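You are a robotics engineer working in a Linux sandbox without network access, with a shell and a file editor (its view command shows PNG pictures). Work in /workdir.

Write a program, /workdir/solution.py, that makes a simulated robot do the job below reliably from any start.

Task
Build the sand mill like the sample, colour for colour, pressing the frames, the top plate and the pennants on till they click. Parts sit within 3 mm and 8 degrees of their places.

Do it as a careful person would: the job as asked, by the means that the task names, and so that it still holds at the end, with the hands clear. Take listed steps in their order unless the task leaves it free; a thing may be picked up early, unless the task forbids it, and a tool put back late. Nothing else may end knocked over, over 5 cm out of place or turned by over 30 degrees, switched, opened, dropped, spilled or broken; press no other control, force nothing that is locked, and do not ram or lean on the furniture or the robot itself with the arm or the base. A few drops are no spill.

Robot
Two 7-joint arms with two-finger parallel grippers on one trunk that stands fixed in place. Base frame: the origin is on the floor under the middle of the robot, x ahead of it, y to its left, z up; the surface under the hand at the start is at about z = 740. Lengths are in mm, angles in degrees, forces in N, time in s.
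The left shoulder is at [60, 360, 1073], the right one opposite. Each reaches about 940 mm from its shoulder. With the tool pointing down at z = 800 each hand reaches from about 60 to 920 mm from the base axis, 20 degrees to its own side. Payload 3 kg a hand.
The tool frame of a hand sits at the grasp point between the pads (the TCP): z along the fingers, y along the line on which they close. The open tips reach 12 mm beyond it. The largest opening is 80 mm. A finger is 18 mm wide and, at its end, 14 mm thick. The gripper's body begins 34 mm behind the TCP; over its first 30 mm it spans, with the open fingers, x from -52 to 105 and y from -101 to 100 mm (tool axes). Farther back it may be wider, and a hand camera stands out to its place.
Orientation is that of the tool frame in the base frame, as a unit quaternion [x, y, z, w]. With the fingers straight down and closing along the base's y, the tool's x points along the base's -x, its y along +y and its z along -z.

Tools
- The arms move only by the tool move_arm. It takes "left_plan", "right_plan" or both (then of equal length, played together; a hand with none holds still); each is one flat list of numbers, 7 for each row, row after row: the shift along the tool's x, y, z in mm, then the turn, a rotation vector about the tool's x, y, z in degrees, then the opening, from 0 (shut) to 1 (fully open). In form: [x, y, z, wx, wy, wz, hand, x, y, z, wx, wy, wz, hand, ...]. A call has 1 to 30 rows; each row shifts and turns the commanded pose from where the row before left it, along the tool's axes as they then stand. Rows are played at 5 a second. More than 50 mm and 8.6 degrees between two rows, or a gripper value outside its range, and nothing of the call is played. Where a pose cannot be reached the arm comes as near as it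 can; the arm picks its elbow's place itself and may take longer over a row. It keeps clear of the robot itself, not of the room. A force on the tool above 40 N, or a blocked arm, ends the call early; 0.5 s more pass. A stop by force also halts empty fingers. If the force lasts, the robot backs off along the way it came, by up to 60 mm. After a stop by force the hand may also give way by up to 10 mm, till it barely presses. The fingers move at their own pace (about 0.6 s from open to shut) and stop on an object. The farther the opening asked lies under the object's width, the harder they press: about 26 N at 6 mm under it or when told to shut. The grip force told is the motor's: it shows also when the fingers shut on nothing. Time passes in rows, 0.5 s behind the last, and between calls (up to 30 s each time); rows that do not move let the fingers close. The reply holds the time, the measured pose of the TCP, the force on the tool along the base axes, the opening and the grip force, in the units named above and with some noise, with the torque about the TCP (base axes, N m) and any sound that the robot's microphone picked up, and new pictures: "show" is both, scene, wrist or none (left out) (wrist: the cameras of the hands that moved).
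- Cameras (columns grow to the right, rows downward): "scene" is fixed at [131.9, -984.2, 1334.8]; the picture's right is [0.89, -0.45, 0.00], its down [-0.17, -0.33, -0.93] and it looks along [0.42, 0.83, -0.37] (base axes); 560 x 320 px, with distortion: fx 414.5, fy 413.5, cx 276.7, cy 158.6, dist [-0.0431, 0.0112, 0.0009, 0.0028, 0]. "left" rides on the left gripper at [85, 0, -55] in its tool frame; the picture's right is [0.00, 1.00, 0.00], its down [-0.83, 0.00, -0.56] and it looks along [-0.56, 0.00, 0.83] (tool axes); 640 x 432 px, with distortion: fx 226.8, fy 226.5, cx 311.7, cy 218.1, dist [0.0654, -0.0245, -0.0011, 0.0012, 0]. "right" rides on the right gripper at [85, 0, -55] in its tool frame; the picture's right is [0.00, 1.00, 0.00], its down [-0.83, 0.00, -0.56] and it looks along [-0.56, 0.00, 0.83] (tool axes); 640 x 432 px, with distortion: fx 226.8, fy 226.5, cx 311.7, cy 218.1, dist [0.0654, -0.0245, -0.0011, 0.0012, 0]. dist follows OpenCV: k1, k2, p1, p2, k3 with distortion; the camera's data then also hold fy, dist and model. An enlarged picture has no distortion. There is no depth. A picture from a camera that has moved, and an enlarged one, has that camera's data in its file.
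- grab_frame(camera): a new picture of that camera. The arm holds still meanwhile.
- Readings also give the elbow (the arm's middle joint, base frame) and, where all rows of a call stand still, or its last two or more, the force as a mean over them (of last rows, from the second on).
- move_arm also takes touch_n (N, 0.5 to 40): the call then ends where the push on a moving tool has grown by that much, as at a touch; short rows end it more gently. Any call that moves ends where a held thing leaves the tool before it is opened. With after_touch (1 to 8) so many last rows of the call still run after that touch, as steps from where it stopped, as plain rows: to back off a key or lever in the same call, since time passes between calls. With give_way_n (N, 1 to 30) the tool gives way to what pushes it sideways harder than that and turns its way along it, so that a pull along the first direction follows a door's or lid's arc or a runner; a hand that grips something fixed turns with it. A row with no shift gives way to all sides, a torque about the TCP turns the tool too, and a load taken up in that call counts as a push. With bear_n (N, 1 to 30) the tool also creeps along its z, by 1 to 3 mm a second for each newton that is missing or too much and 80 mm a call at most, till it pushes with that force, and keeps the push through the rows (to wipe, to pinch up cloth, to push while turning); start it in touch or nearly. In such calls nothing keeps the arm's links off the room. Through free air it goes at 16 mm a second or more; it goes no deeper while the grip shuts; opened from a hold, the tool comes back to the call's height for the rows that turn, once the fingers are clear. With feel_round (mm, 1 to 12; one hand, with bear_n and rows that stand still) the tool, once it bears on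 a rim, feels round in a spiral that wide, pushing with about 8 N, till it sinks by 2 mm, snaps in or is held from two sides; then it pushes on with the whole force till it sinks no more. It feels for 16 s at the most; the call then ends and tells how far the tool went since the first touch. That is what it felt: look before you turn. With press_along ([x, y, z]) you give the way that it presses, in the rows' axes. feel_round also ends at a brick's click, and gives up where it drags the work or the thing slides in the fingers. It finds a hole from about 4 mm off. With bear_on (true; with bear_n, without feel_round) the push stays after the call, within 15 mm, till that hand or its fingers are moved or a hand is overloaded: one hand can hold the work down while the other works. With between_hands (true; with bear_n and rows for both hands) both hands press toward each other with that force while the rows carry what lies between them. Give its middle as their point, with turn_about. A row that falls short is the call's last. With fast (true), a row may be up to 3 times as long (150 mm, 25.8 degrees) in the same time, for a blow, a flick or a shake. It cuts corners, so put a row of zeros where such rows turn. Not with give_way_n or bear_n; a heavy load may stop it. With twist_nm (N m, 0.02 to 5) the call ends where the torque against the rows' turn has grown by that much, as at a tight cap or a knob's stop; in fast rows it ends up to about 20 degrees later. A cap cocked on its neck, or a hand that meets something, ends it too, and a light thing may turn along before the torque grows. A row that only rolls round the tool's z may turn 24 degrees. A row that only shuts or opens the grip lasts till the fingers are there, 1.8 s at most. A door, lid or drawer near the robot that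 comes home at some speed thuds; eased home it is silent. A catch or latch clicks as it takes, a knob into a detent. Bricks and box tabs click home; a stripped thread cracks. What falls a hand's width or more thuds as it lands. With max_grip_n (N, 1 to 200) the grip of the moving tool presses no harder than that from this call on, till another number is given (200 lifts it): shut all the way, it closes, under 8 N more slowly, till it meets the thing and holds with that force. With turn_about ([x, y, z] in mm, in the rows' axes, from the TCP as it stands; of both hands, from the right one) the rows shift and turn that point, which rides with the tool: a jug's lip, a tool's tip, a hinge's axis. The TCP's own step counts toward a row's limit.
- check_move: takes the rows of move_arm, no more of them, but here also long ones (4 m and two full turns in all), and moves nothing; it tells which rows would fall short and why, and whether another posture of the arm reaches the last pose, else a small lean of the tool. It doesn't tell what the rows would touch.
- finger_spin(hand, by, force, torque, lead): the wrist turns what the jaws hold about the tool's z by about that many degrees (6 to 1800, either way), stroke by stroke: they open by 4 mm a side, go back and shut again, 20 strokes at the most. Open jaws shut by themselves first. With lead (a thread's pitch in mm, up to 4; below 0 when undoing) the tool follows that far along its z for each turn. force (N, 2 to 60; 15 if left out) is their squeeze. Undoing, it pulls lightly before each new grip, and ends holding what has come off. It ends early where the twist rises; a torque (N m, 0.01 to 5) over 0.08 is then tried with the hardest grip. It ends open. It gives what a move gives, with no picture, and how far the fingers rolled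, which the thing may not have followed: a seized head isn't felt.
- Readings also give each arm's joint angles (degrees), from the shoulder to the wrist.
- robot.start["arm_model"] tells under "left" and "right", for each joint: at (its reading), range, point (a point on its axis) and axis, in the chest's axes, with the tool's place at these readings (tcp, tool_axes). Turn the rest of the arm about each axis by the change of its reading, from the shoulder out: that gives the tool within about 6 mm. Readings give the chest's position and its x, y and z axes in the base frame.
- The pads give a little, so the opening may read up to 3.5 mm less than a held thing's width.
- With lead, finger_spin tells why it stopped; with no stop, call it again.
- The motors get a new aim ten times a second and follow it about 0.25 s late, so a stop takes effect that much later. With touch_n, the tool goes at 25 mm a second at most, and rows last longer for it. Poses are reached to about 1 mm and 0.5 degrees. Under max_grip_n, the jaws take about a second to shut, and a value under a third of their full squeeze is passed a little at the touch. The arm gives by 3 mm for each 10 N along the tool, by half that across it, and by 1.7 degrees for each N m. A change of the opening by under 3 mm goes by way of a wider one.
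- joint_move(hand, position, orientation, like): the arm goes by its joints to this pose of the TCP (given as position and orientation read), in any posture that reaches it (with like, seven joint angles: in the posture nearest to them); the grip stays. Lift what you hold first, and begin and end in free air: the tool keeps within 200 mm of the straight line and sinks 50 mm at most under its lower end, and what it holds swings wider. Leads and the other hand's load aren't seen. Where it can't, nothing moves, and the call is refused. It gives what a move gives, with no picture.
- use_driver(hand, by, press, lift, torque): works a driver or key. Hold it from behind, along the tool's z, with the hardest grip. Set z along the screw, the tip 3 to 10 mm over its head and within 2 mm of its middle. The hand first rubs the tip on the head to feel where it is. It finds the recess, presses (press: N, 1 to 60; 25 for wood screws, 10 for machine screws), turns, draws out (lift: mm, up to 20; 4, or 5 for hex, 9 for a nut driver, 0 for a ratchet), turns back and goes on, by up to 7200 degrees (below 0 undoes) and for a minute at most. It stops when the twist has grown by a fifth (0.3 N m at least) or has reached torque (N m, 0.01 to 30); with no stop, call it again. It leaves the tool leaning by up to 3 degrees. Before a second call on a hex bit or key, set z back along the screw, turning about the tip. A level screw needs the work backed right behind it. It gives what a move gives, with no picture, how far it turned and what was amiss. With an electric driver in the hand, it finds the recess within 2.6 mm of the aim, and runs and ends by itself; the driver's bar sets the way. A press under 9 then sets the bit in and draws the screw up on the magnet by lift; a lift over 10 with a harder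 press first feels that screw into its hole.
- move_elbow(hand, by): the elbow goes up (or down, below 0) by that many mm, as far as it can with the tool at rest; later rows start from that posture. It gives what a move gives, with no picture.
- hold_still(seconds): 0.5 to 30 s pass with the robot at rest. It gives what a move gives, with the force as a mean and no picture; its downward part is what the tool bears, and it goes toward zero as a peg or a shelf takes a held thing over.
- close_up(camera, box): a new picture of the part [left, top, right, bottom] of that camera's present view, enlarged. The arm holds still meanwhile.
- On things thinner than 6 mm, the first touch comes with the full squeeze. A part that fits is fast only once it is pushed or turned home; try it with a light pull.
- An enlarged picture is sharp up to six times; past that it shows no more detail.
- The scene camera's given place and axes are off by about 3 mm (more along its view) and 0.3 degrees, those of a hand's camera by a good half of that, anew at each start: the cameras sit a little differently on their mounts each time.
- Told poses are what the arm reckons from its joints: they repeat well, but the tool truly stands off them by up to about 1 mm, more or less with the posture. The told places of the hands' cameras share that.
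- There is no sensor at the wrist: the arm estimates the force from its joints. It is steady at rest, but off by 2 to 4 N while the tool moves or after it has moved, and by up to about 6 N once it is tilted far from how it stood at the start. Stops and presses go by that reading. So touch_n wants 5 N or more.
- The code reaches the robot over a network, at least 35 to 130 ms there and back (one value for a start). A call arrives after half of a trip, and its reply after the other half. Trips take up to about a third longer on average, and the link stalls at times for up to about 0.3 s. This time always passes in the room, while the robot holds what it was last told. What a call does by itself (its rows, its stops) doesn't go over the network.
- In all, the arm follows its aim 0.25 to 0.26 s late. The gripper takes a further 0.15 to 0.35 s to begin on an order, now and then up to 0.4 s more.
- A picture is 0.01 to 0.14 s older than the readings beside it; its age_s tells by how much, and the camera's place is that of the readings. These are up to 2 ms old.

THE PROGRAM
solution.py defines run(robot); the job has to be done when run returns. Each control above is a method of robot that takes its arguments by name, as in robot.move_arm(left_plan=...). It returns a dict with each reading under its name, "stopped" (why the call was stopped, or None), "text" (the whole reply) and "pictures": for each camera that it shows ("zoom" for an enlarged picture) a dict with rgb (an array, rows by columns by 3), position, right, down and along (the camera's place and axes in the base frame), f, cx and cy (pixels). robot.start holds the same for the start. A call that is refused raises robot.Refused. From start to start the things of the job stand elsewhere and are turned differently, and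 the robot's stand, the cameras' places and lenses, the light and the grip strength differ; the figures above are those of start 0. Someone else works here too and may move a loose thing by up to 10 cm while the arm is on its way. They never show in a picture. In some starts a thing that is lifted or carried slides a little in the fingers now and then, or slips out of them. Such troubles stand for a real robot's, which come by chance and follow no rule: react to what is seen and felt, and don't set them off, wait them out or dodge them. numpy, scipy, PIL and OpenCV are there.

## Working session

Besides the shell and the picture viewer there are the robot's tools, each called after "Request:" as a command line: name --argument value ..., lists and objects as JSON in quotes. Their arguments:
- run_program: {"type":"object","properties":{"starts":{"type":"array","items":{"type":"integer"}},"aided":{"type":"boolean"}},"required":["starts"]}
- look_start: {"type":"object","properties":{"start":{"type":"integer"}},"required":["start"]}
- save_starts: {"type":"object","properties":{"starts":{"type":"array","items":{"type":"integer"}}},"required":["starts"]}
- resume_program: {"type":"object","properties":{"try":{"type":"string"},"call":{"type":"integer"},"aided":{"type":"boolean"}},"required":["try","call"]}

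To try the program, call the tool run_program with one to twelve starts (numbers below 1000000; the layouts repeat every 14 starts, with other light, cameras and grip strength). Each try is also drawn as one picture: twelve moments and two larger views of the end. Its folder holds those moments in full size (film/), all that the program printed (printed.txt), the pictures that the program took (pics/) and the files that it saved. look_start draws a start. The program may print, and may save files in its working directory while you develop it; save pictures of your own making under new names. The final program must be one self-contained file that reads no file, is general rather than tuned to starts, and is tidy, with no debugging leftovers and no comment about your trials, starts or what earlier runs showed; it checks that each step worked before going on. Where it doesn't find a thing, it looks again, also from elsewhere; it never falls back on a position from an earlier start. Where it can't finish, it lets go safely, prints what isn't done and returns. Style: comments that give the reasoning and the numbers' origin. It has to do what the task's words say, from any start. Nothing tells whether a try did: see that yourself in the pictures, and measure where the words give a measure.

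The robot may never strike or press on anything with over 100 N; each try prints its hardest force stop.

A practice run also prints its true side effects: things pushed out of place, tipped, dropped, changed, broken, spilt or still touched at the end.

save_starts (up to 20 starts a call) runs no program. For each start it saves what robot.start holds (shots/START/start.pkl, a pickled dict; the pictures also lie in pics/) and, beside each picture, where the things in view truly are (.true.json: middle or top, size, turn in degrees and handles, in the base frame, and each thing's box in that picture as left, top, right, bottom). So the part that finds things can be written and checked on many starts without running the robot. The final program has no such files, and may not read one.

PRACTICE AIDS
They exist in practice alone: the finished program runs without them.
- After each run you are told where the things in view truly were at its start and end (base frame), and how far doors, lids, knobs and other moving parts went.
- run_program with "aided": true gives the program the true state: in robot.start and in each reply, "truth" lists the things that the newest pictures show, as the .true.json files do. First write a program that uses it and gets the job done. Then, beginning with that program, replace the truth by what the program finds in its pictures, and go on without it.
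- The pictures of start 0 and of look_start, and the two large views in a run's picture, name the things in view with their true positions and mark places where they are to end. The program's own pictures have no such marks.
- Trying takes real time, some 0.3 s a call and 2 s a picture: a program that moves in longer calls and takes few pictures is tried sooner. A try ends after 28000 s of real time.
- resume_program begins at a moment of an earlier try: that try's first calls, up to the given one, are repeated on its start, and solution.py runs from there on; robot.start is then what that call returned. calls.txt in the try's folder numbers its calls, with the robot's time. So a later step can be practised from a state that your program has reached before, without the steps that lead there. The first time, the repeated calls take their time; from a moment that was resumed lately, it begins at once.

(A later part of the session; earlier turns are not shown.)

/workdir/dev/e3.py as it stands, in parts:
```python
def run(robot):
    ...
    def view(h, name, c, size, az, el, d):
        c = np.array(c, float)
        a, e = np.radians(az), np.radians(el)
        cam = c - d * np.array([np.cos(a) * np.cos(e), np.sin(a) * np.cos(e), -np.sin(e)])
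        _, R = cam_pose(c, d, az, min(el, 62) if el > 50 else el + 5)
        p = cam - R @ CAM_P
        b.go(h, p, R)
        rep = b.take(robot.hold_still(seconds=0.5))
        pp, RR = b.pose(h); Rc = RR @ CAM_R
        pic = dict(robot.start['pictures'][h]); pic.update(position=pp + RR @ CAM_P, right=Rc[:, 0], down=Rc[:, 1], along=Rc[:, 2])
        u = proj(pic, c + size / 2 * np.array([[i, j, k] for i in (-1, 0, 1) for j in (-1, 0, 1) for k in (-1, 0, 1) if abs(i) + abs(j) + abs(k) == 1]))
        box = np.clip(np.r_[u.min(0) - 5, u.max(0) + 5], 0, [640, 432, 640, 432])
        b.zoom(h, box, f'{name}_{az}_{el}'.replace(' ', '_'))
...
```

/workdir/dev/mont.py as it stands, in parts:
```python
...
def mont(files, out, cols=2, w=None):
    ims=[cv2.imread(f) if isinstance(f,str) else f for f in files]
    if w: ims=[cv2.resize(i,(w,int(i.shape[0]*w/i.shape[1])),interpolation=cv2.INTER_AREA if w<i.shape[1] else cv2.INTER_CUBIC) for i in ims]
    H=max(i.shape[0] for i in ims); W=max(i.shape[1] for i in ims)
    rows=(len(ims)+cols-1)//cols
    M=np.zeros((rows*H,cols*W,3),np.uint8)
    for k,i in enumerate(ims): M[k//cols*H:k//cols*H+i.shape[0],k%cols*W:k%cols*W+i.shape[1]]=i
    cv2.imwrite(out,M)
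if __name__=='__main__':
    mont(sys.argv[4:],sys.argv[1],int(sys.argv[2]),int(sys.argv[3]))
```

View /workdir/pics/m1.png

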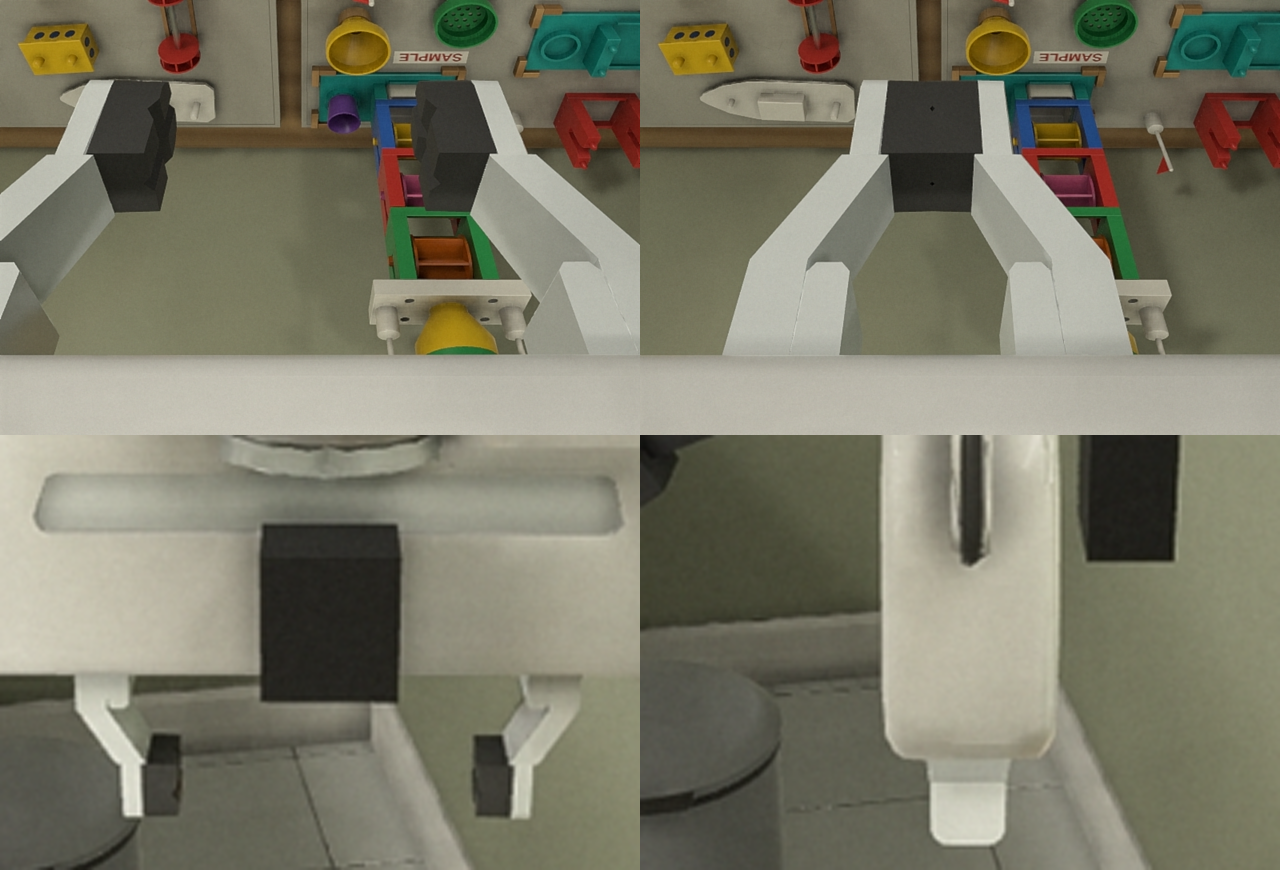

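```bash
mkdir -p /workdir/src && cd /workdir && cat > src/a_geometry.py <<'EOF'
"""Builds the toy sand mill like its sample.

Every part is found by fitting a small solid model to the hand cameras' pictures.  A grasp is then
chosen that suits both the place where the part lies and its seat on the mill; where there is none,
the part is first set down on a free spot in a better pose.  Before a part is seated, it and the mill
are measured again with the same camera, so that slips in the fingers and camera errors cancel.

Lengths are in mm, angles in degrees, forces in N.  Poses are 4 x 4 matrices.
"""
import itertools

import cv2
import numpy as np
from scipy.spatial import ConvexHull, Delaunay, cKDTree
from scipy.spatial.transform import Rotation

# ----------------------------------------------------------------------------------------------
# Poses
# ----------------------------------------------------------------------------------------------

X, Y, Z = np.eye(3)


def pose(rotation=None, position=(0, 0, 0)):
    T = np.eye(4)
    if rotation is not None:
        T[:3, :3] = rotation
    T[:3, 3] = position
    return T


def shift(*vector):
    return pose(position=np.ravel(vector))


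def rotation_by(vector):
    """Rotation matrix of a rotation vector in radians."""
    return cv2.Rodrigues(np.asarray(vector, float))[0]


def turn(axis, degrees):
    return pose(rotation_by(np.radians(degrees) * np.asarray(axis)))


def inv(T):
    return pose(T[:3, :3].T, -T[:3, :3].T @ T[:3, 3])


def apply(T, points):
    return np.asarray(points) @ T[:3, :3].T + T[:3, 3]


def norm(v):
    return np.linalg.norm(v, axis=-1)


def unit(v):
    v = np.asarray(v, float)
    return v / np.maximum(norm(v), 1e-9)[..., None]


def angle(a, b):
    return float(np.degrees(np.arccos(np.clip(unit(a) @ unit(b), -1, 1))))


def turn_between(A, B):
    """Rotation vector, in degrees and in the axes of A, that leads from A to B."""
    return Rotation.from_matrix(A[:3, :3].T @ B[:3, :3]).as_rotvec(degrees=True)


def swing(a, b):
    """The least rotation that takes direction a to direction b."""
    axis = np.cross(a, b)
    if norm(axis) < 1e-6:
        axis = np.cross(a, X if abs(a[0]) < 0.9 else Y)
    return turn(unit(axis), angle(a, b))


def about(point, T):
    return shift(point) @ T @ shift(-np.asarray(point))


def blend(A, B, share):
    step = rotation_by(np.radians(turn_between(A, B)) * share)
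    return pose(A[:3, :3] @ step, A[:3, 3] + share * (B[:3, 3] - A[:3, 3]))


def heading(v):
    return float(np.degrees(np.arctan2(v[1], v[0])))


def wrap(degrees):
    return (degrees + 180) % 360 - 180


# ----------------------------------------------------------------------------------------------
# Solid models.  A solid is a stack of closed rings of points, capped at both ends.
# ----------------------------------------------------------------------------------------------

def prism(outline, low, high, axis=2):
    """An anticlockwise outline, in the two axes that follow `axis`, drawn out along that axis."""
    rings = np.array([[(a, b, h) for a, b in outline] for h in (low, high)], float)
    return np.roll(rings, axis + 1, axis=2)


def block(x, y, z):
    (x0, x1), (y0, y1) = sorted(x), sorted(y)
    return prism([(x0, y0), (x1, y0), (x1, y1), (x0, y1)], *sorted(z))


def lathe(profile, at=(0, 0), axis=2, sides=32):
    """A turned body; the (radius, height) profile runs up the outside, then down the inside."""
    a = np.arange(sides) * 2 * np.pi / sides
    rings = np.array([np.c_[at[0] + r * np.cos(a), at[1] + r * np.sin(a), np.full(sides, h)]
                      for r, h in profile])
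    return np.roll(rings, axis + 1, axis=2)


def tray(half_x, half_y, profile):
    """Like lathe, but with the four quarters of each ring pulled apart to a rounded rectangle."""
    a = np.radians([q * 90 + k * 22.5 for q in range(4) for k in range(5)])
    corner = np.repeat([(1, 1), (-1, 1), (-1, -1), (1, -1)], 5, axis=0) * (half_x, half_y)
    return np.array([np.c_[corner + r * np.c_[np.cos(a), np.sin(a)], np.full(20, h)]
                     for r, h in profile])


def ring_normal(ring):
    return unit(np.cross(ring, np.roll(ring, -1, axis=0)).sum(axis=0))


def cap_triangles(ring):
    flat = (ring @ swing(Z, ring_normal(ring))[:3, :2]).astype(np.float32)
    return [ring[t] for t in Delaunay(flat).simplices
            if cv2.pointPolygonTest(flat, tuple(map(float, flat[t].mean(axis=0))), False) > 0]


def triangles_of(solids):
    triangles = []
    for rings in solids:
        after = np.roll(rings, -1, axis=1)
        for corners in ((rings[:-1], after[:-1], after[1:]), (rings[:-1], after[1:], rings[1:])):
            triangles.extend(np.stack(corners, axis=2).reshape(-1, 3, 3))
        triangles += cap_triangles(rings[0]) + cap_triangles(rings[-1])
    return np.array(triangles)


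def surface_points(triangles, spacing):
    points = []
    for a, b, c in triangles:
        n = int(np.ceil(1.5 * max(norm(b - a), norm(c - a), norm(c - b)) / spacing))
        i, j = np.triu_indices(n + 1)
        points.append(a + np.outer(i, b - a) / n + np.outer(j - i, c - a) / n)
    points = np.vstack([triangles.reshape(-1, 3)] + points)
    return points[np.unique(np.round(points / spacing), axis=0, return_index=True)[1]]


def hidden(points, eye, triangles, slack=0.6):
    """Which points lie, seen from eye, more than `slack` behind one of the triangles."""
    a, b, c = (triangles[:, k] - eye for k in range(3))
    sides = np.array([np.cross(b, c), np.cross(c, a), np.cross(a, b)])
    volume = np.einsum('ij,ij->i', a, sides[0])
    keep = np.abs(volume) > 1e-3
    rays = (points - eye).astype(np.float32)
    u, v, w = (rays @ (side[keep] / volume[keep, None]).T.astype(np.float32) for side in sides)
    behind = u + v + w > (1 + slack / norm(rays))[:, None]
    return (behind & (np.minimum(np.minimum(u, v), w) > -1e-5)).any(axis=1)


class Shape:
    """Solids with what is needed to see them (edge samples) and to avoid them (surface points)."""

    def __init__(self, solids, circles=(), spacing=2.0):
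        """`circles` are the rims of holes: (x, y, z, radius, +1 on a top face or -1 underneath)."""
        self.triangles = triangles_of(solids)
        self.points = surface_points(self.triangles, 2.5)
        corners = self.triangles.reshape(-1, 3)
        self.hull = corners[ConvexHull(corners).vertices]
        self.centre = (corners.min(axis=0) + corners.max(axis=0)) / 2
        self.radius = norm(corners - self.centre).max()
        edges = []                                   # start, end, normals of the two faces
        for rings in solids:
            after = np.roll(rings, -1, axis=1)
            faces = unit(np.cross(after[1:] - rings[:-1], rings[1:] - after[:-1]))
            ends = [np.broadcast_to(s * ring_normal(rings[k]), faces[:1].shape)
                    for s, k in ((-1, 0), (1, -1))]
            bands = np.concatenate([ends[0], faces, ends[1]])
            edges.append(np.stack([rings, after, bands[:-1], bands[1:]], axis=2))
            edges.append(np.stack([rings[:-1], rings[1:], faces, np.roll(faces, 1, axis=1)], axis=2))
        for x, y, z, radius, side in circles:
            ring = lathe([(radius, z)], (x, y), sides=16 if radius < 5 else 32)[0]
            face = np.broadcast_to(side * Z, ring.shape)
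            inward = unit((x, y, z) - ring)
            edges.append(np.stack([ring, np.roll(ring, -1, axis=0), face, inward], axis=1))
        edges = np.vstack([e.reshape(-1, 4, 3) for e in edges])
        length = norm(edges[:, 1] - edges[:, 0])
        count = np.maximum(1, np.round(length / spacing)).astype(int)
        share = np.concatenate([(np.arange(n) + 0.5) / n for n in count])
        start, end, self.face_a, self.face_b = np.repeat(edges, count, axis=0).transpose(1, 0, 2)
        self.edge = start + share[:, None] * (end - start)
        self.tangent = unit(end - start)
        self.length = np.repeat(length / count, count)
        self.sharp = np.einsum('ij,ij->i', self.face_a, self.face_b) < np.cos(np.radians(50))

    def edges_seen(self, eye):
        """Edge samples in sight from eye (in the shape's axes), and which of them are contours."""
        towards = eye - self.edge
        front_a = np.einsum('ij,ij->i', towards, self.face_a) > 0
        front_b = np.einsum('ij,ij->i', towards, self.face_b) > 0
        contour = front_a != front_b
        index = np.flatnonzero(contour | (self.sharp & front_a))
        index = index[~hidden(self.edge[index], eye, self.triangles)]
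        return index, contour[index]
EOF
cat > dev/measure.py <<'EOF'
import sys, glob, pickle, time
sys.path.insert(0, 'dev'); from mont import mont
exec(open('src/a_geometry.py').read())
np.set_printoptions(precision=2, suppress=True, linewidth=170)
def peg(x, y, z, r, hc, rt): return lathe([(r, z), (r, z + hc), (rt, z + 8)], (x, y), sides=12)
def foot(t=4, x0=-20, top=22, px=29, py=16, bi=23, bo=35, bl=24, rx=44, ri=14.5, ro=17.5, rh=10, ry0=26, ry1=28, rl=20, rz=8, pr=3, hc=5, rt=1.7):
    s = [block((-66, 66), (-36, 36), (0, t)), lathe([(ro, t), (ro, rh), (ri, rh), (ri, t)], (rx, 0))]
    for a in (-1, 1):
        s += [block((x0 + a * bi, x0 + a * bo), (-bl, bl), (t, top)), block((x0 - rl, x0 + rl), (a * ry0, a * ry1), (t, rz))]
        s += [peg(x0 + a * px, b * py, top, pr, hc, rt) for b in (-1, 1)]
    return s, ()
def frame(wi=23, sw=4, sb=24, sk=41, st=9, bh=5, bw=4, px=29, py=16, pr=3, hc=5, rt=1.7):
    o = [(-24, 0), (24, 0), (24, 50), (st, 50), (sw, sk), (sw, sb), (-sw, sb), (-sw, sk), (-st, 50), (-24, 50)]
    s = []
    for a in (-1, 1):
        s += [prism(o, *sorted((a * wi, a * 35)), axis=0), block((-wi, wi), (a * 24, a * (24 - bw)), (0, bh))]
        s += [peg(a * px, b * py, 50, pr, hc, rt) for b in (-1, 1)]
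    return s, ()
def wheel(ar=3.5, di=18, do=20, pr=17.5, pt=0.8):
    s = [lathe([(ar, -38), (ar, 38)], axis=0, sides=12)] + [lathe([(18, a), (18, b)], axis=0) for a, b in ((-do, -di), (di, do))]
    s += [apply(turn(X, k * 60), block((-di, di), (-pt, pt), (-pr, pr))) for k in range(3)]
    return s, ()
def plate(t=10, qx=44, px=29, py=16, hr=3.4, cr=9, pr=3, hc=5, rt=1.7):
    return [block((-54, 54), (-24, 24), (0, t))] + [peg(a * qx, 0, t, pr, hc, rt) for a in (-1, 1)], [(a * px, b * py, t, hr, 1) for a in (-1, 1) for b in (-1, 1)] + [(0, 0, t, cr, 1)]
def pan(r=4, w=2, f=2, rb=4):
    return [tray(22 - r, 25 - r, [(rb, 0), (r, 16), (r - w, 16), (r - w, f)])], ()
def pail(rb=13, rt=15, w=1.3, f=2, ri=11):
    return [lathe([(rb, 0), (rt, 28), (rt - w, 28), (ri, f)])], ()
def sieve(rb=21, h=7, ri=25, h2=9, r2=19, f=2):
    return [lathe([(rb, 0), (rb, h), (27, h), (27, 17), (ri, 17), (ri, h2), (r2, h2), (r2, f)])], ()
def hopper(rc=12, h1=9, h2=13, h3=32, ri=25, h4=32):
    return [lathe([(8, 0), (8, h1), (rc, h1), (rc, h2), (27, h3), (27, 40), (ri, 40), (ri, h4), (6, 12)])], ()
def pennant(h=15, pr=2, z0=44, z1=59, zt=51.5):
    return [lathe([(8, 0), (8, h), (pr, h + .5), (pr, 60.5)], sides=20), prism([(z0, pr), (z1, pr), (zt, 22)], -.5, .5, axis=1)], ()
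def load(f):
    p = pickle.load(open(f, 'rb'))
    p['T'] = pose(Rotation.from_matrix(np.c_[p['right'], p['down'], p['along']]).as_matrix(), p['position'])
    p['im'] = cv2.GaussianBlur(np.sqrt(p['rgb'].astype(np.float32) + 8) * 16, (0, 0), 1.0); return p
def pr(p, P):
    c = apply(inv(p['T']), P); return c[:, :2] / c[:, 2:] * p['f'] + (p['cx'], p['cy'])
def match(p, sh, T, R):
    i, c = sh.edges_seen(apply(inv(T), p['T'][:3, 3]))
    P = apply(T, sh.edge[i]); u = pr(p, P); t = unit(pr(p, P + .1 * sh.tangent[i] @ T[:3, :3].T) - u); n = t[:, ::-1] * (1, -1)
    s = np.arange(-R - 2, R + 3); m = (u[:, None] + s[None, :, None] * n[:, None]).astype(np.float32)
    prof = cv2.remap(p['im'], m[..., 0], m[..., 1], cv2.INTER_LINEAR, borderMode=cv2.BORDER_REPLICATE)
    g = norm(prof[:, 2:] - prof[:, :-2]); a, b, c2 = g[:, :-2], g[:, 1:-1], g[:, 2:]
    sc = (b >= a) * (b > c2) * (b > 3) * b / (b + 15) * np.exp(-(s[2:-2] / R) ** 2)
    k = sc.argmax(1); j = np.arange(len(k))
    d = s[2:-2][k] + .5 * (a - c2)[j, k] / np.minimum((a - 2 * b + c2)[j, k], -1e-6)
    return P, u, n, d, (sc[j, k] > 0) * b[j, k] / (b[j, k] + 10), i
def fit(p, sh, T, Rs=(20, 20, 12, 12, 8, 5, 4, 3, 3)):
    for R in Rs:
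        P, u, n, d, w0, i = match(p, sh, T, R); c = apply(T, sh.centre)
        J = np.array([((pr(p, P + .01 * e) - u) * n).sum(1) * 100 for e in np.eye(3)] + [((pr(p, P + np.cross(e, P - c) * .01 / 30) - u) * n).sum(1) * 100 for e in np.eye(3)]).T
        x = np.zeros(6)
        for _ in range(5):
            w = w0 / (1 + ((d - J @ x) / (R / 4)) ** 2)
            x = np.linalg.solve(J.T @ (J * w[:, None]) + np.eye(6) * R, J.T @ (w * d))
        T = shift(x[:3]) @ about(c, pose(rotation_by(x[3:] / 30))) @ T
    return T
def cost(p, sh, T, R):
    P, u, n, d, w, i = match(p, sh, T, R + 2); L = sh.length[i]
    return -(L * w * np.exp(-(d / R) ** 2 * 2)).sum() / L.sum()
def draw(p, sh, T):
    im = p['rgb'][..., ::-1].copy(); P, u, n, d, w, i = match(p, sh, T, 3)
    for q, e in zip(u, (np.abs(d) < 1.3) & (w > 0)): cv2.circle(im, tuple(int(v * 16) for v in q), 20, (255, 0, 0) if e else (0, 0, 0), -1, cv2.LINE_AA, 4)
    return im[::-1, ::-1]
surface_points = lambda t, s: t.reshape(-1, 3)
import inspect
D = 'runs/005_start2/'
jobs = dict(foot=(foot, [('teal', (715, -21, 752), -90)]), frame=(frame, [('red_frame', (812, 0, 752), -90), ('green_frame', (790, 221, 752), -30)]),
  wheel=(wheel, [('orange', (717, 108, 770), -90)]), plate=(plate, [('white_top', (630, 65, 752), -90)]), pan=(pan, [('white_catch', (598, -43, 752), 38)]),
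  pail=(pail, [('purple', (566, -142, 740), 0)]), sieve=(sieve, [('green_sieve', (682, -157, 752), 0)]),
  hopper=(hopper, [('yellow_hop', (690, -252, 753), 0)]), pennant=(pennant, [('red_pen', (620, -248, 752), -90)]))
if __name__ == '__main__':
  out = []
  for name in sys.argv[1:]:
    fn, lst = jobs[name]; par = {k: float(v.default) for k, v in inspect.signature(fn).parameters.items()}
    V = [[load(f), shift(c) @ turn(Z, y)] for pre, c, y in lst for f in sorted(glob.glob(D + pre + '*.pkl'))]
    for R, step in ((8, 1), (6, .5), (4, .25), (3, .25), (2, .1)):
        sh = Shape(*fn(**par))
        for v in V: v[1] = fit(v[0], sh, v[1]) if R == 8 else fit(v[0], sh, v[1], (6, 4, 3))
        for k in par:
            cs = []
            for dlt in (0, -1, 1, -2, 2):
                s2 = Shape(*fn(**{**par, k: par[k] + dlt * step + 1e-3})); cs.append((sum(cost(p, s2, T, R) for p, T in V) + 1e-3 * abs(dlt), dlt))
            par[k] += min(cs)[1] * step
    sh = Shape(*fn(**par)); print(name, {k: round(v, 2) for k, v in par.items()})
    for v in V:
        v[1] = fit(v[0], sh, v[1], (4, 3, 3)); print('   ', v[1][:3, 3], v[1][:3, 2] * 57.3, round(cost(*v[:1], sh, v[1], 2), 2))
    out += [draw(p, sh, T) for p, T in (V[0], V[-1])]
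  mont(out, 'pics/m1.png', 4 if len(out) > 6 else 2, 480 if len(out) > 6 else 640)
EOF
time python3 dev/measure.py foot frame wheel
```

```text
Traceback (most recent call last):
  File "/workdir/dev/measure.py", line 86, in <module>
    s2 = Shape(*fn(**{**par, k: par[k] + dlt * step + 1e-3})); cs.append((sum(cost(p, s2, T, R) for p, T in V) + 1e-3 * abs(dlt), dlt))
  File "<string>", line 174, in __init__
  File "<string>", line 143, in triangles_of
  File "<string>", line 133, in cap_triangles
  File "scipy/spatial/_qhull.pyx", line 1889, in scipy.spatial._qhull.Delaunay.__init__
  File "scipy/spatial/_qhull.pyx", line 356, in scipy.spatial._qhull._Qhull.__init__
scipy.spatial._qhull.QhullError: QH6421 qhull internal error (qh_maxsimplex): qh.MAXwidth required for qh_maxsimplex.  Used to estimate determinate

While executing:  | qhull d Q12 Qt Qz Qbb Qc
Options selected for Qhull 2020.2.r 2020/08/31:
  run-id 195137703  delaunay  Q12-allow-wide  Qtriangulate  Qz-infinity-point
  Qbbound-last  Qcoplanar-keep  _pre-merge  _zero-centrum  Qinterior-keep
  Pgood  _max-width  0  Error-roundoff 3.7e-14  _one-merge 2.6e-13
  Visible-distance 7.5e-14  U-max-coplanar 7.5e-14  Width-outside 1.5e-13
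  _wide-facet 4.5e-13  _maxoutside 3e-13

A Qhull internal error has occurred.  Please send the input and output to
qhull_bug@qhull.org. If you can duplicate the error with logging ('T4z'), please
include the log file.


real	0m4.550s
user	0m6.755s
sys	0m1.787s
```

View /workdir/pics/m1.png

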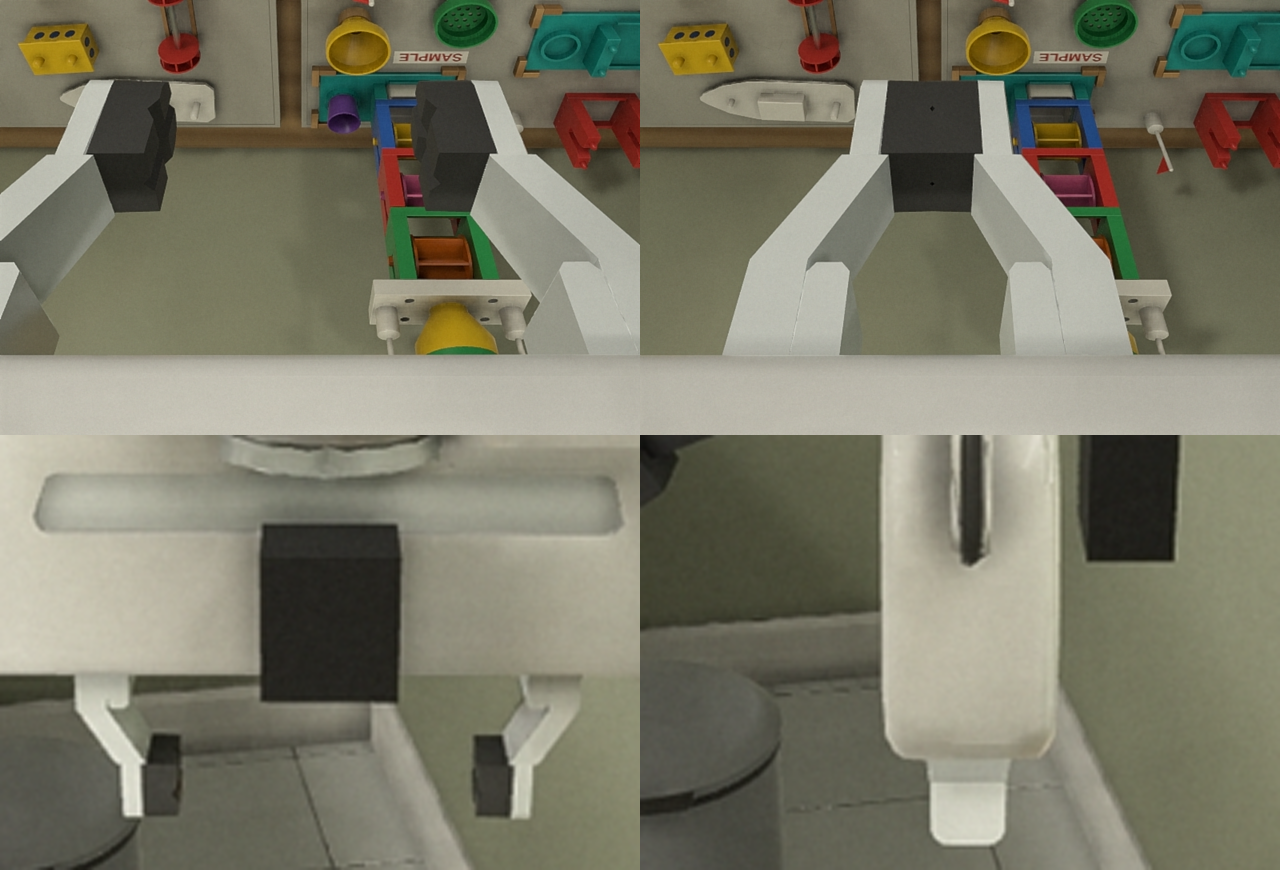

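```bash
cd /workdir && sed -i 's/^                s2 = Shape(\*fn(\*\*{\*\*par, k: par\[k\] + dlt \* step + 1e-3})); cs.append/                if abs(par[k] + dlt * step) < 0.3: continue\n                try: s2 = Shape(*fn(**{**par, k: par[k] + dlt * step + 1e-3}))\n                except Exception: continue\n                cs.append/; s/((8, 1), (6, .5)/((8, .5), (6, .5)/' dev/measure.py; export OMP_NUM_THREADS=1 OPENBLAS_NUM_THREADS=1; time python3 dev/measure.py foot frame wheel
```

```text
Traceback (most recent call last):
  File "/workdir/dev/measure.py", line 90, in <module>
    par[k] += min(cs)[1] * step
              ~~~^^^^
ValueError: min() iterable argument is empty

real	0m8.982s
user	0m6.024s
sys	0m2.825s
```

View /workdir/pics/m1.png

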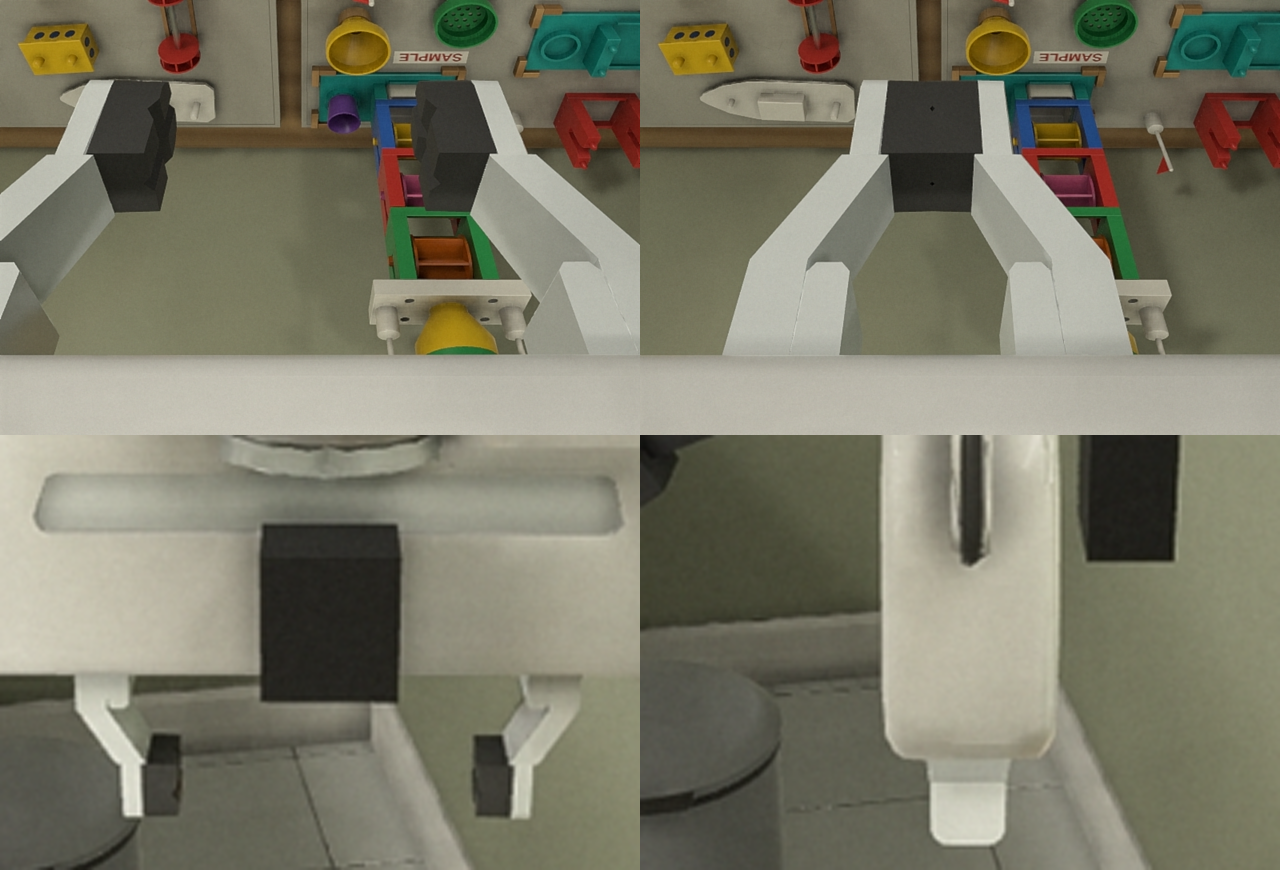

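```bash
cd /workdir && sed -i 's/ry0=26, ry1=28/ry0=27, rw=2.5/; s/a \* ry1/a * (ry0 + rw)/; s/di=18, do=20/di=17.9, do=20.1/' dev/measure.py; echo 'export OMP_NUM_THREADS=1 OPENBLAS_NUM_THREADS=1' > env.sh; . ./env.sh; time python3 dev/measure.py foot frame wheel plate pan pail sieve hopper pennant
```

```text
foot {'t': 4.0, 'x0': -20.0, 'top': 22.6, 'px': 29.0, 'py': 15.3, 'bi': 23.1, 'bo': 35.0, 'bl': 23.85, 'rx': 43.9, 'ri': 14.75, 'ro': 17.5, 'rh': 10.1, 'ry0': 26.4, 'rw': 2.75, 'rl': 19.75, 'rz': 7.5, 'pr': 2.75, 'hc': 4.0, 'rt': 0.45}
    [716.91 -19.38 753.95] [ 1.17 -0.11 57.29] -0.46
    [716.93 -20.39 753.79] [ 0.7  -0.02 57.3 ] -0.46
    [715.45 -17.79 754.89] [ 0.76  0.11 57.29] -0.45
    [716.75 -18.29 752.53] [ 0.14  2.08 57.26] -0.48
frame {'wi': 23.1, 'sw': 4.25, 'sb': 24.25, 'sk': 43.85, 'st': 8.0, 'bh': 5.25, 'bw': 4.0, 'px': 29.1, 'py': 15.1, 'pr': 3.0, 'hc': 5.15, 'rt': 0.35}
    [813.91   0.39 754.5 ] [ 0.39 -0.68 57.29] -0.43
    [813.66   2.17 754.73] [ 0.29 -0.06 57.3 ] -0.47
    [813.16   2.37 754.51] [ 0.74 -0.07 57.3 ] -0.5
    [792.14 221.08 754.88] [-0.24 -0.27 57.3 ] -0.5
    [791.43 222.94 754.7 ] [ 0.43  0.33 57.3 ] -0.42
    [791.59 223.16 753.88] [ 0.36 -0.09 57.3 ] -0.47
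    [790.09 224.21 754.75] [ 0.28  0.12 57.3 ] -0.45
wheel {'ar': 3.5, 'di': 18.0, 'do': 20.1, 'pr': 17.25, 'pt': 0.8}
    [718.05 109.17 772.96] [-1.67  0.45 57.27] -0.57
    [712.83 108.81 772.74] [10.5   2.7  56.26] -0.36
    [718.92 110.04 774.73] [-2.67 -0.11 57.24] -0.49
plate {'t': 10.0, 'qx': 44.1, 'px': 29.0, 'py': 15.1, 'hr': 3.4, 'cr': 9.15, 'pr': 3.0, 'hc': 4.5, 'rt': 1.7}
    [632.05  64.08 752.57] [-0.1   0.13 57.3 ] -0.66
    [631.63  66.86 753.13] [ 0.15  0.01 57.3 ] -0.63
    [631.62  66.89 753.03] [-1.29 -0.16 57.29] -0.64
pan {'r': 4.0, 'w': 2.0, 'f': 4.0, 'rb': 4.0}
    [599.89 -42.8  753.27] [ 0.1  -0.24 57.3 ] -0.4
    [600.14 -40.9  753.26] [ 1.7  -2.28 57.23] -0.34
    [597.89 -42.13 760.41] [ 4.36 -1.42 57.12] -0.4
pail {'rb': 13.0, 'rt': 15.0, 'w': 0.3, 'f': 0.3, 'ri': 10.9}
    [ 560.8  -143.45  743.2 ] [-0.39  1.87 57.27] -0.39
    [ 566.25 -142.3   745.43] [ 0.49 -1.08 57.29] -0.29
    [ 565.24 -144.66  743.08] [-0.9   1.9  57.26] -0.31
sieve {'rb': 20.0, 'h': 6.85, 'ri': 25.0, 'h2': 9.1, 'r2': 20.6, 'f': 1.6}
    [ 683.87 -158.48  749.8 ] [-0.12  0.11 57.3 ] -0.63
    [ 683.05 -158.55  749.22] [-0.16  0.13 57.3 ] -0.59
    [ 684.25 -157.6   749.58] [-0.11  0.09 57.3 ] -0.59
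hopper {'rc': 13.0, 'h1': 9.4, 'h2': 12.1, 'h3': 30.0, 'ri': 24.9, 'h4': 32.0}
    [ 692.17 -253.29  751.52] [-0.25  0.11 57.3 ] -0.64
    [ 691.32 -253.48  750.44] [-0.16  0.16 57.3 ] -0.7
    [ 691.98 -253.39  750.77] [-0.24  0.09 57.3 ] -0.71
pennant {'h': 15.0, 'pr': 2.0, 'z0': 43.4, 'z1': 59.55, 'zt': 51.5}
    [ 621.46 -249.41  750.48] [-1.57  0.24 57.28] -0.59
    [ 621.12 -249.77  749.27] [-0.69  0.12 57.3 ] -0.6
    [ 622.41 -248.39  749.41] [-0.54 -0.29 57.3 ] -0.48
real	0m48.313s
user	0m39.791s
sys	0m8.388s
```

View /workdir/pics/m1.png

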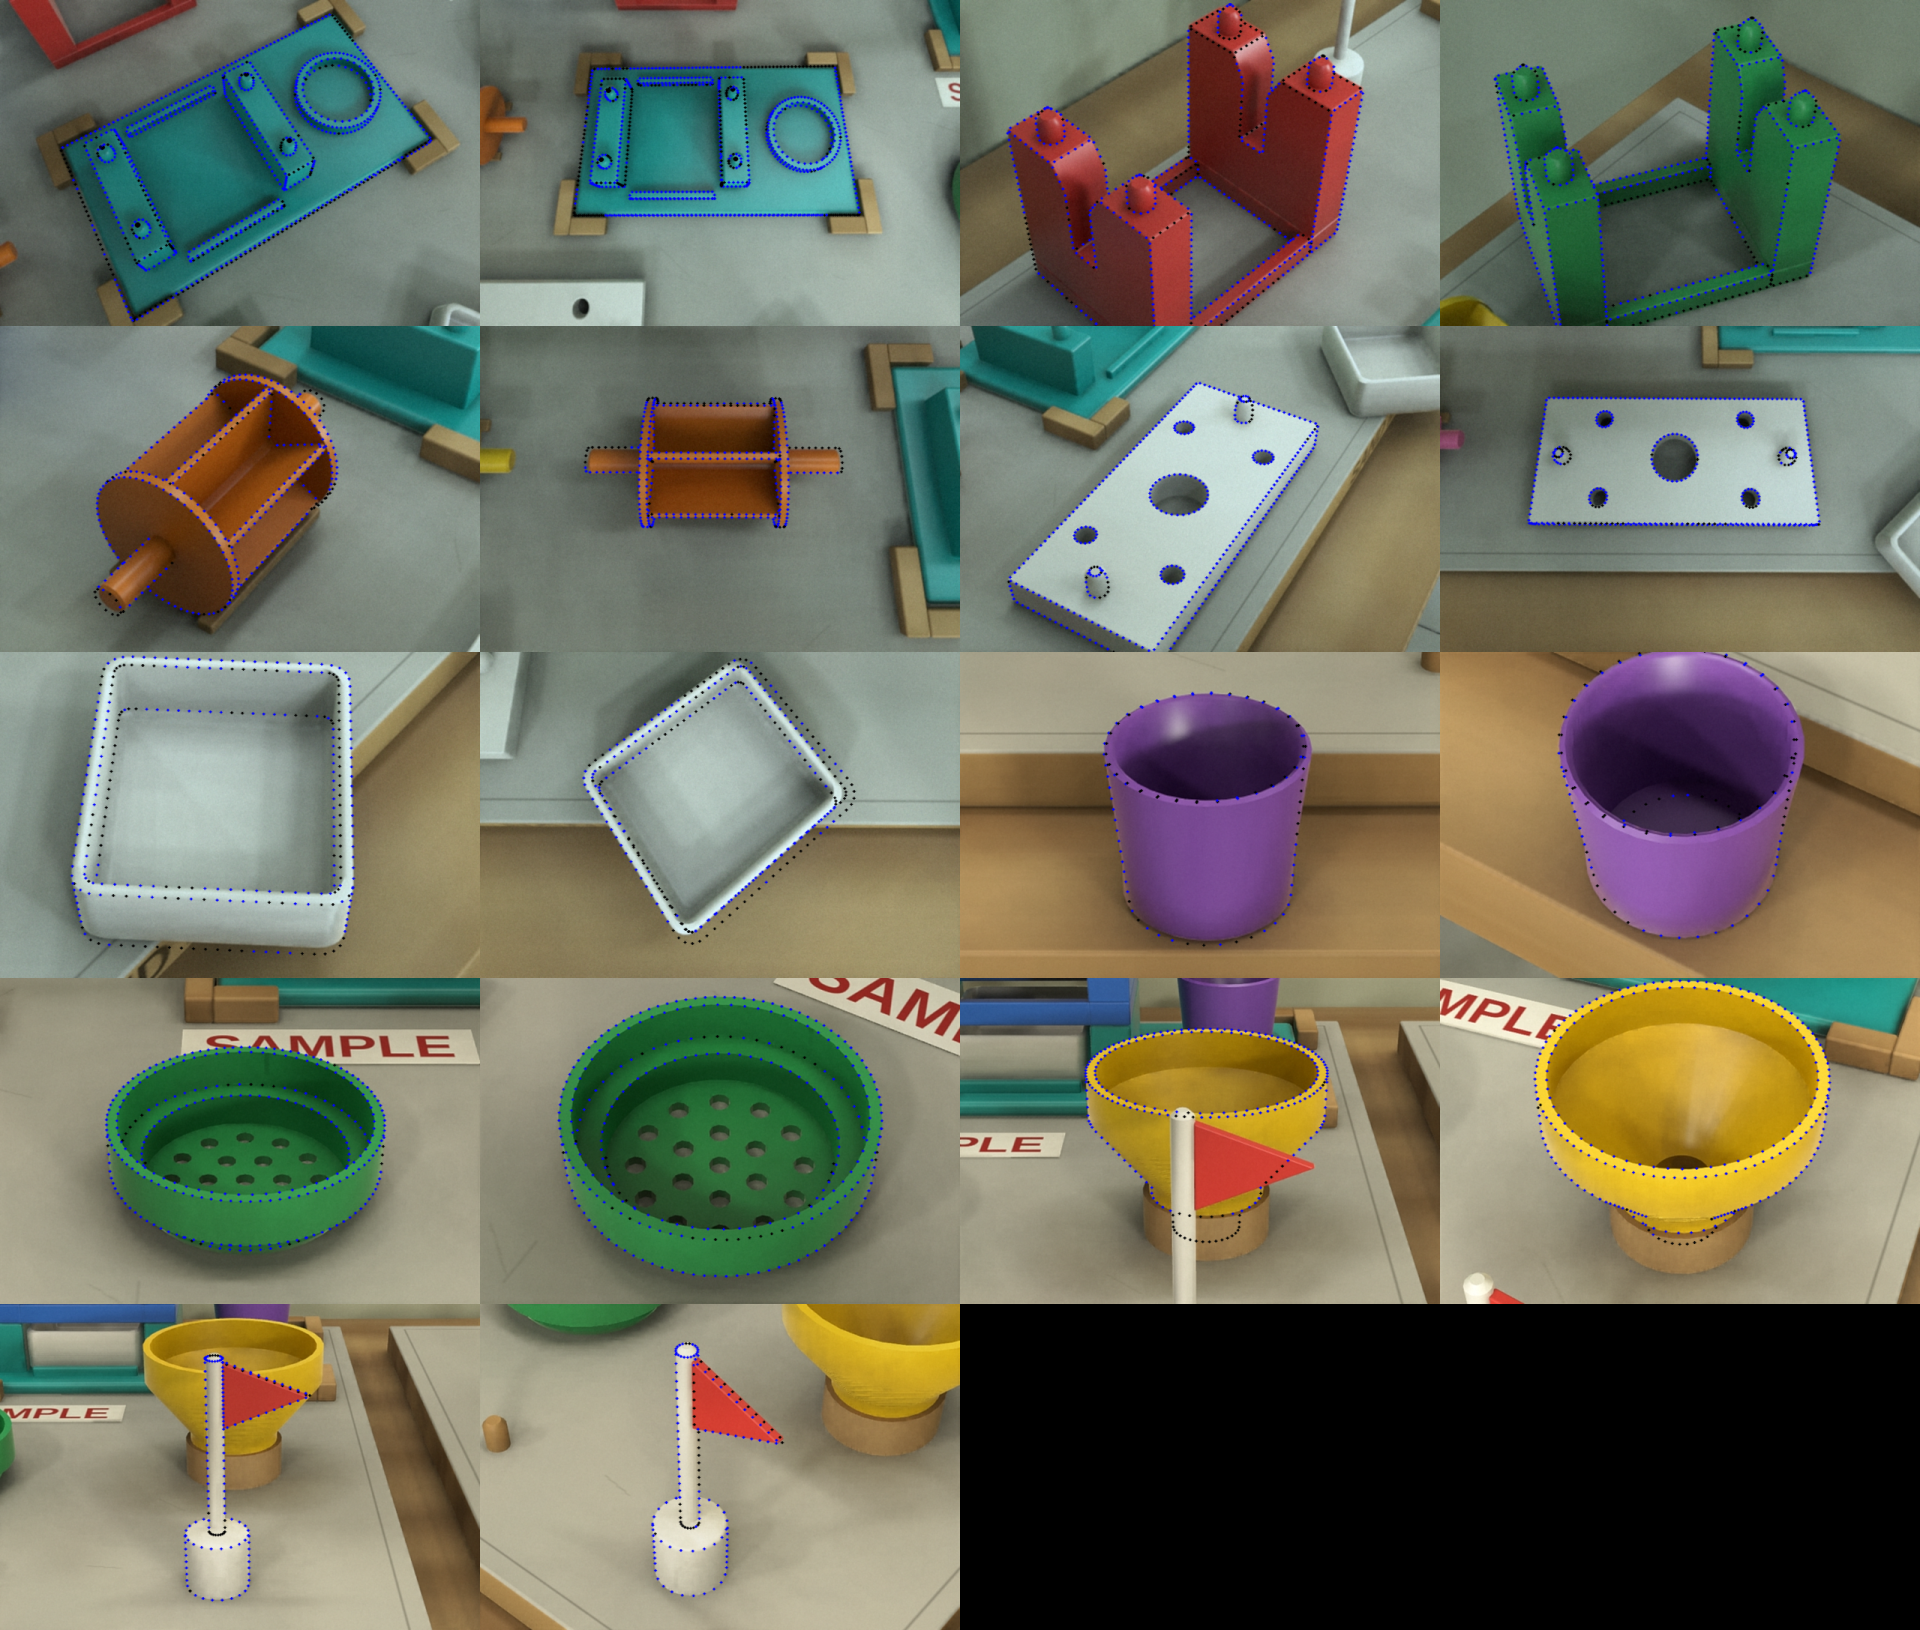

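```bash
cd /workdir && . ./env.sh; python3 - <<'EOF'
s=open('dev/measure.py').read()
s=s.replace("""def pan(r=4, w=2, f=2, rb=4):
    return [tray(22 - r, 25 - r, [(rb, 0), (r, 16), (r - w, 16), (r - w, f)])], ()""","""def pan(r=4, w=2, f=2, c=1.2, d=.6):
    return [tray(22 - r, 25 - r, [(r - c, 0), (r, c), (r, 16 - d), (r - d, 16), (r - w + d, 16), (r - w, 16 - d), (r - w, f)])], ()""")
s=s.replace("def pail(rb=13, rt=15, w=1.3, f=2, ri=11):\n    return [lathe([(rb, 0), (rt, 28), (rt - w, 28), (ri, f)])], ()","def pail(rb=13.6, w=1.5, f=2, ri=12, c=.8):\n    rt=16\n    return [lathe([(rb-c, 0), (rb,c), (rt, 28), (rt - w, 28), (ri, f)])], ()")
open('dev/measure.py','w').write(s)
EOF
python3 dev/measure.py pan pail; cp pics/m1.png pics/m3.png
cat > dev/fing.py <<'EOF'
exec(open('dev/measure.py').read().split("if __name__")[0])
CAM = pose(np.array([[0, 1, 0], [-0.8271, 0, -0.5621], [-0.5621, 0, 0.8271]]).T, (85, 0, -55))
def hit(p, u, ax, val):
    d = CAM[:3, :3] @ [(u[0] - p['cx']) / p['f'], (u[1] - p['cy']) / p['f'], 1]; o = CAM[:3, 3]
    return o + d * (val - o[ax]) / d[ax]
p = load(D + 'fingz_0.pkl'); print(p['f'], p['cx'], p['cy'])
for u in [(246, 81), (337, 81), (241, 153), (342, 153), (224, 81), (362, 81), (211, 155), (374,155), (109, 260), (468,260), (86, 354), (209,268), (367,268)]: print(u, hit(p, u, 0, 8.75))
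for u in [(254, 211), (331, 211)]: print(u, hit(p, u, 0, -8.75))
print(hit(p,(300,354),2,-34))
p = load(D + 'fingz_0.6.pkl')
for u in [(114, 81), (471, 81), (88, 153), (495, 153)]: print(u, hit(p, u, 0, 8.75))
ims=[]
for yaw in (-10,-100):
    p = load(D + f'hand_{yaw}.pkl'); T = pose(p['other'][1], p['other'][0]); print(p['q'], apply(inv(T), p['T'][:3,3]))
    a, b = np.meshgrid(np.arange(-200, 200, .5), np.arange(-280, 30, .5))
    P = np.c_[a.ravel(), 0 * a.ravel(), b.ravel()] if yaw == -10 else np.c_[0 * a.ravel(), a.ravel(), b.ravel()]
    u = pr(p, apply(T, P)).reshape(*a.shape, 2).astype(np.float32)
    im = cv2.remap(p['rgb'][..., ::-1].copy(), u[..., 0], u[..., 1], cv2.INTER_LINEAR)
    im[::40, ::3] = (0, 0, 255); im[::3, ::40] = (0, 0, 255); im[:, 400] = im[560] = (255, 0, 0)
    ims.append(im)
m=cv2.imread('pics/m3.png')
mont(ims+[cv2.resize(m[:435],(800,272)),cv2.resize(m[435:],(800,272))], 'pics/m1.png', 2); m=cv2.imread('pics/m1.png'); cv2.imwrite('pics/m1.png',m[:892])
EOF
python3 dev/fing.py
```

```text
pan {'r': 3.75, 'w': 2.0, 'f': 3.25, 'c': 1.45, 'd': 0.6}
    [600.03 -43.   753.56] [ 0.08 -0.12 57.3 ] -0.55
    [599.46 -41.16 753.48] [-0.04 -0.08 57.3 ] -0.62
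    [599.75 -40.77 753.27] [ 0.75 -0.66 57.29] -0.53
pail {'rb': 13.6, 'w': 0.6, 'f': 3.0, 'ri': 12.4, 'c': 0.7}
    [ 565.62 -143.08  739.61] [ 1.86  0.45 57.27] -0.35
    [ 567.43 -143.42  737.07] [ 0.03  0.07 57.3 ] -0.58
    [ 567.89 -142.74  737.21] [ 2.1   1.28 57.25] -0.4
529.4 302.2 -60.6
(246, 81) [  8.75 -10.33  10.88]
(337, 81) [ 8.75  6.4  10.88]
(241, 153) [ 8.75 -9.84 -3.9 ]
(342, 153) [ 8.75  6.4  -3.9 ]
(224, 81) [  8.75 -14.38  10.88]
(362, 81) [ 8.75 11.   10.88]
(211, 155) [  8.75 -14.61  -4.26]
(374, 155) [ 8.75 11.5  -4.26]
(109, 260) [  8.75 -26.18 -20.09]
(468, 260) [  8.75  22.47 -20.09]
(86, 354) [  8.75 -25.74 -30.62]
(209, 268) [  8.75 -12.48 -21.1 ]
(367, 268) [  8.75   8.68 -21.1 ]
(254, 211) [-8.75 -8.65 -3.8 ]
(331, 211) [-8.75  5.17 -3.8 ]
[ 19.33  -0.23 -34.  ]
(114, 81) [  8.75 -34.6   10.88]
(471, 81) [ 8.75 31.04 10.88]
(88, 153) [  8.75 -34.44  -3.9 ]
(495, 153) [ 8.75 31.   -3.9 ]
[2.9, 2.5, 22.5, 139.0, -1.6, 38.8, 16.7] [   0.46 -394.02 -213.39]
[1.1, 2.6, 24.3, 138.8, -1.8, 39.1, -73.5] [-394.1    -0.28 -214.01]
```

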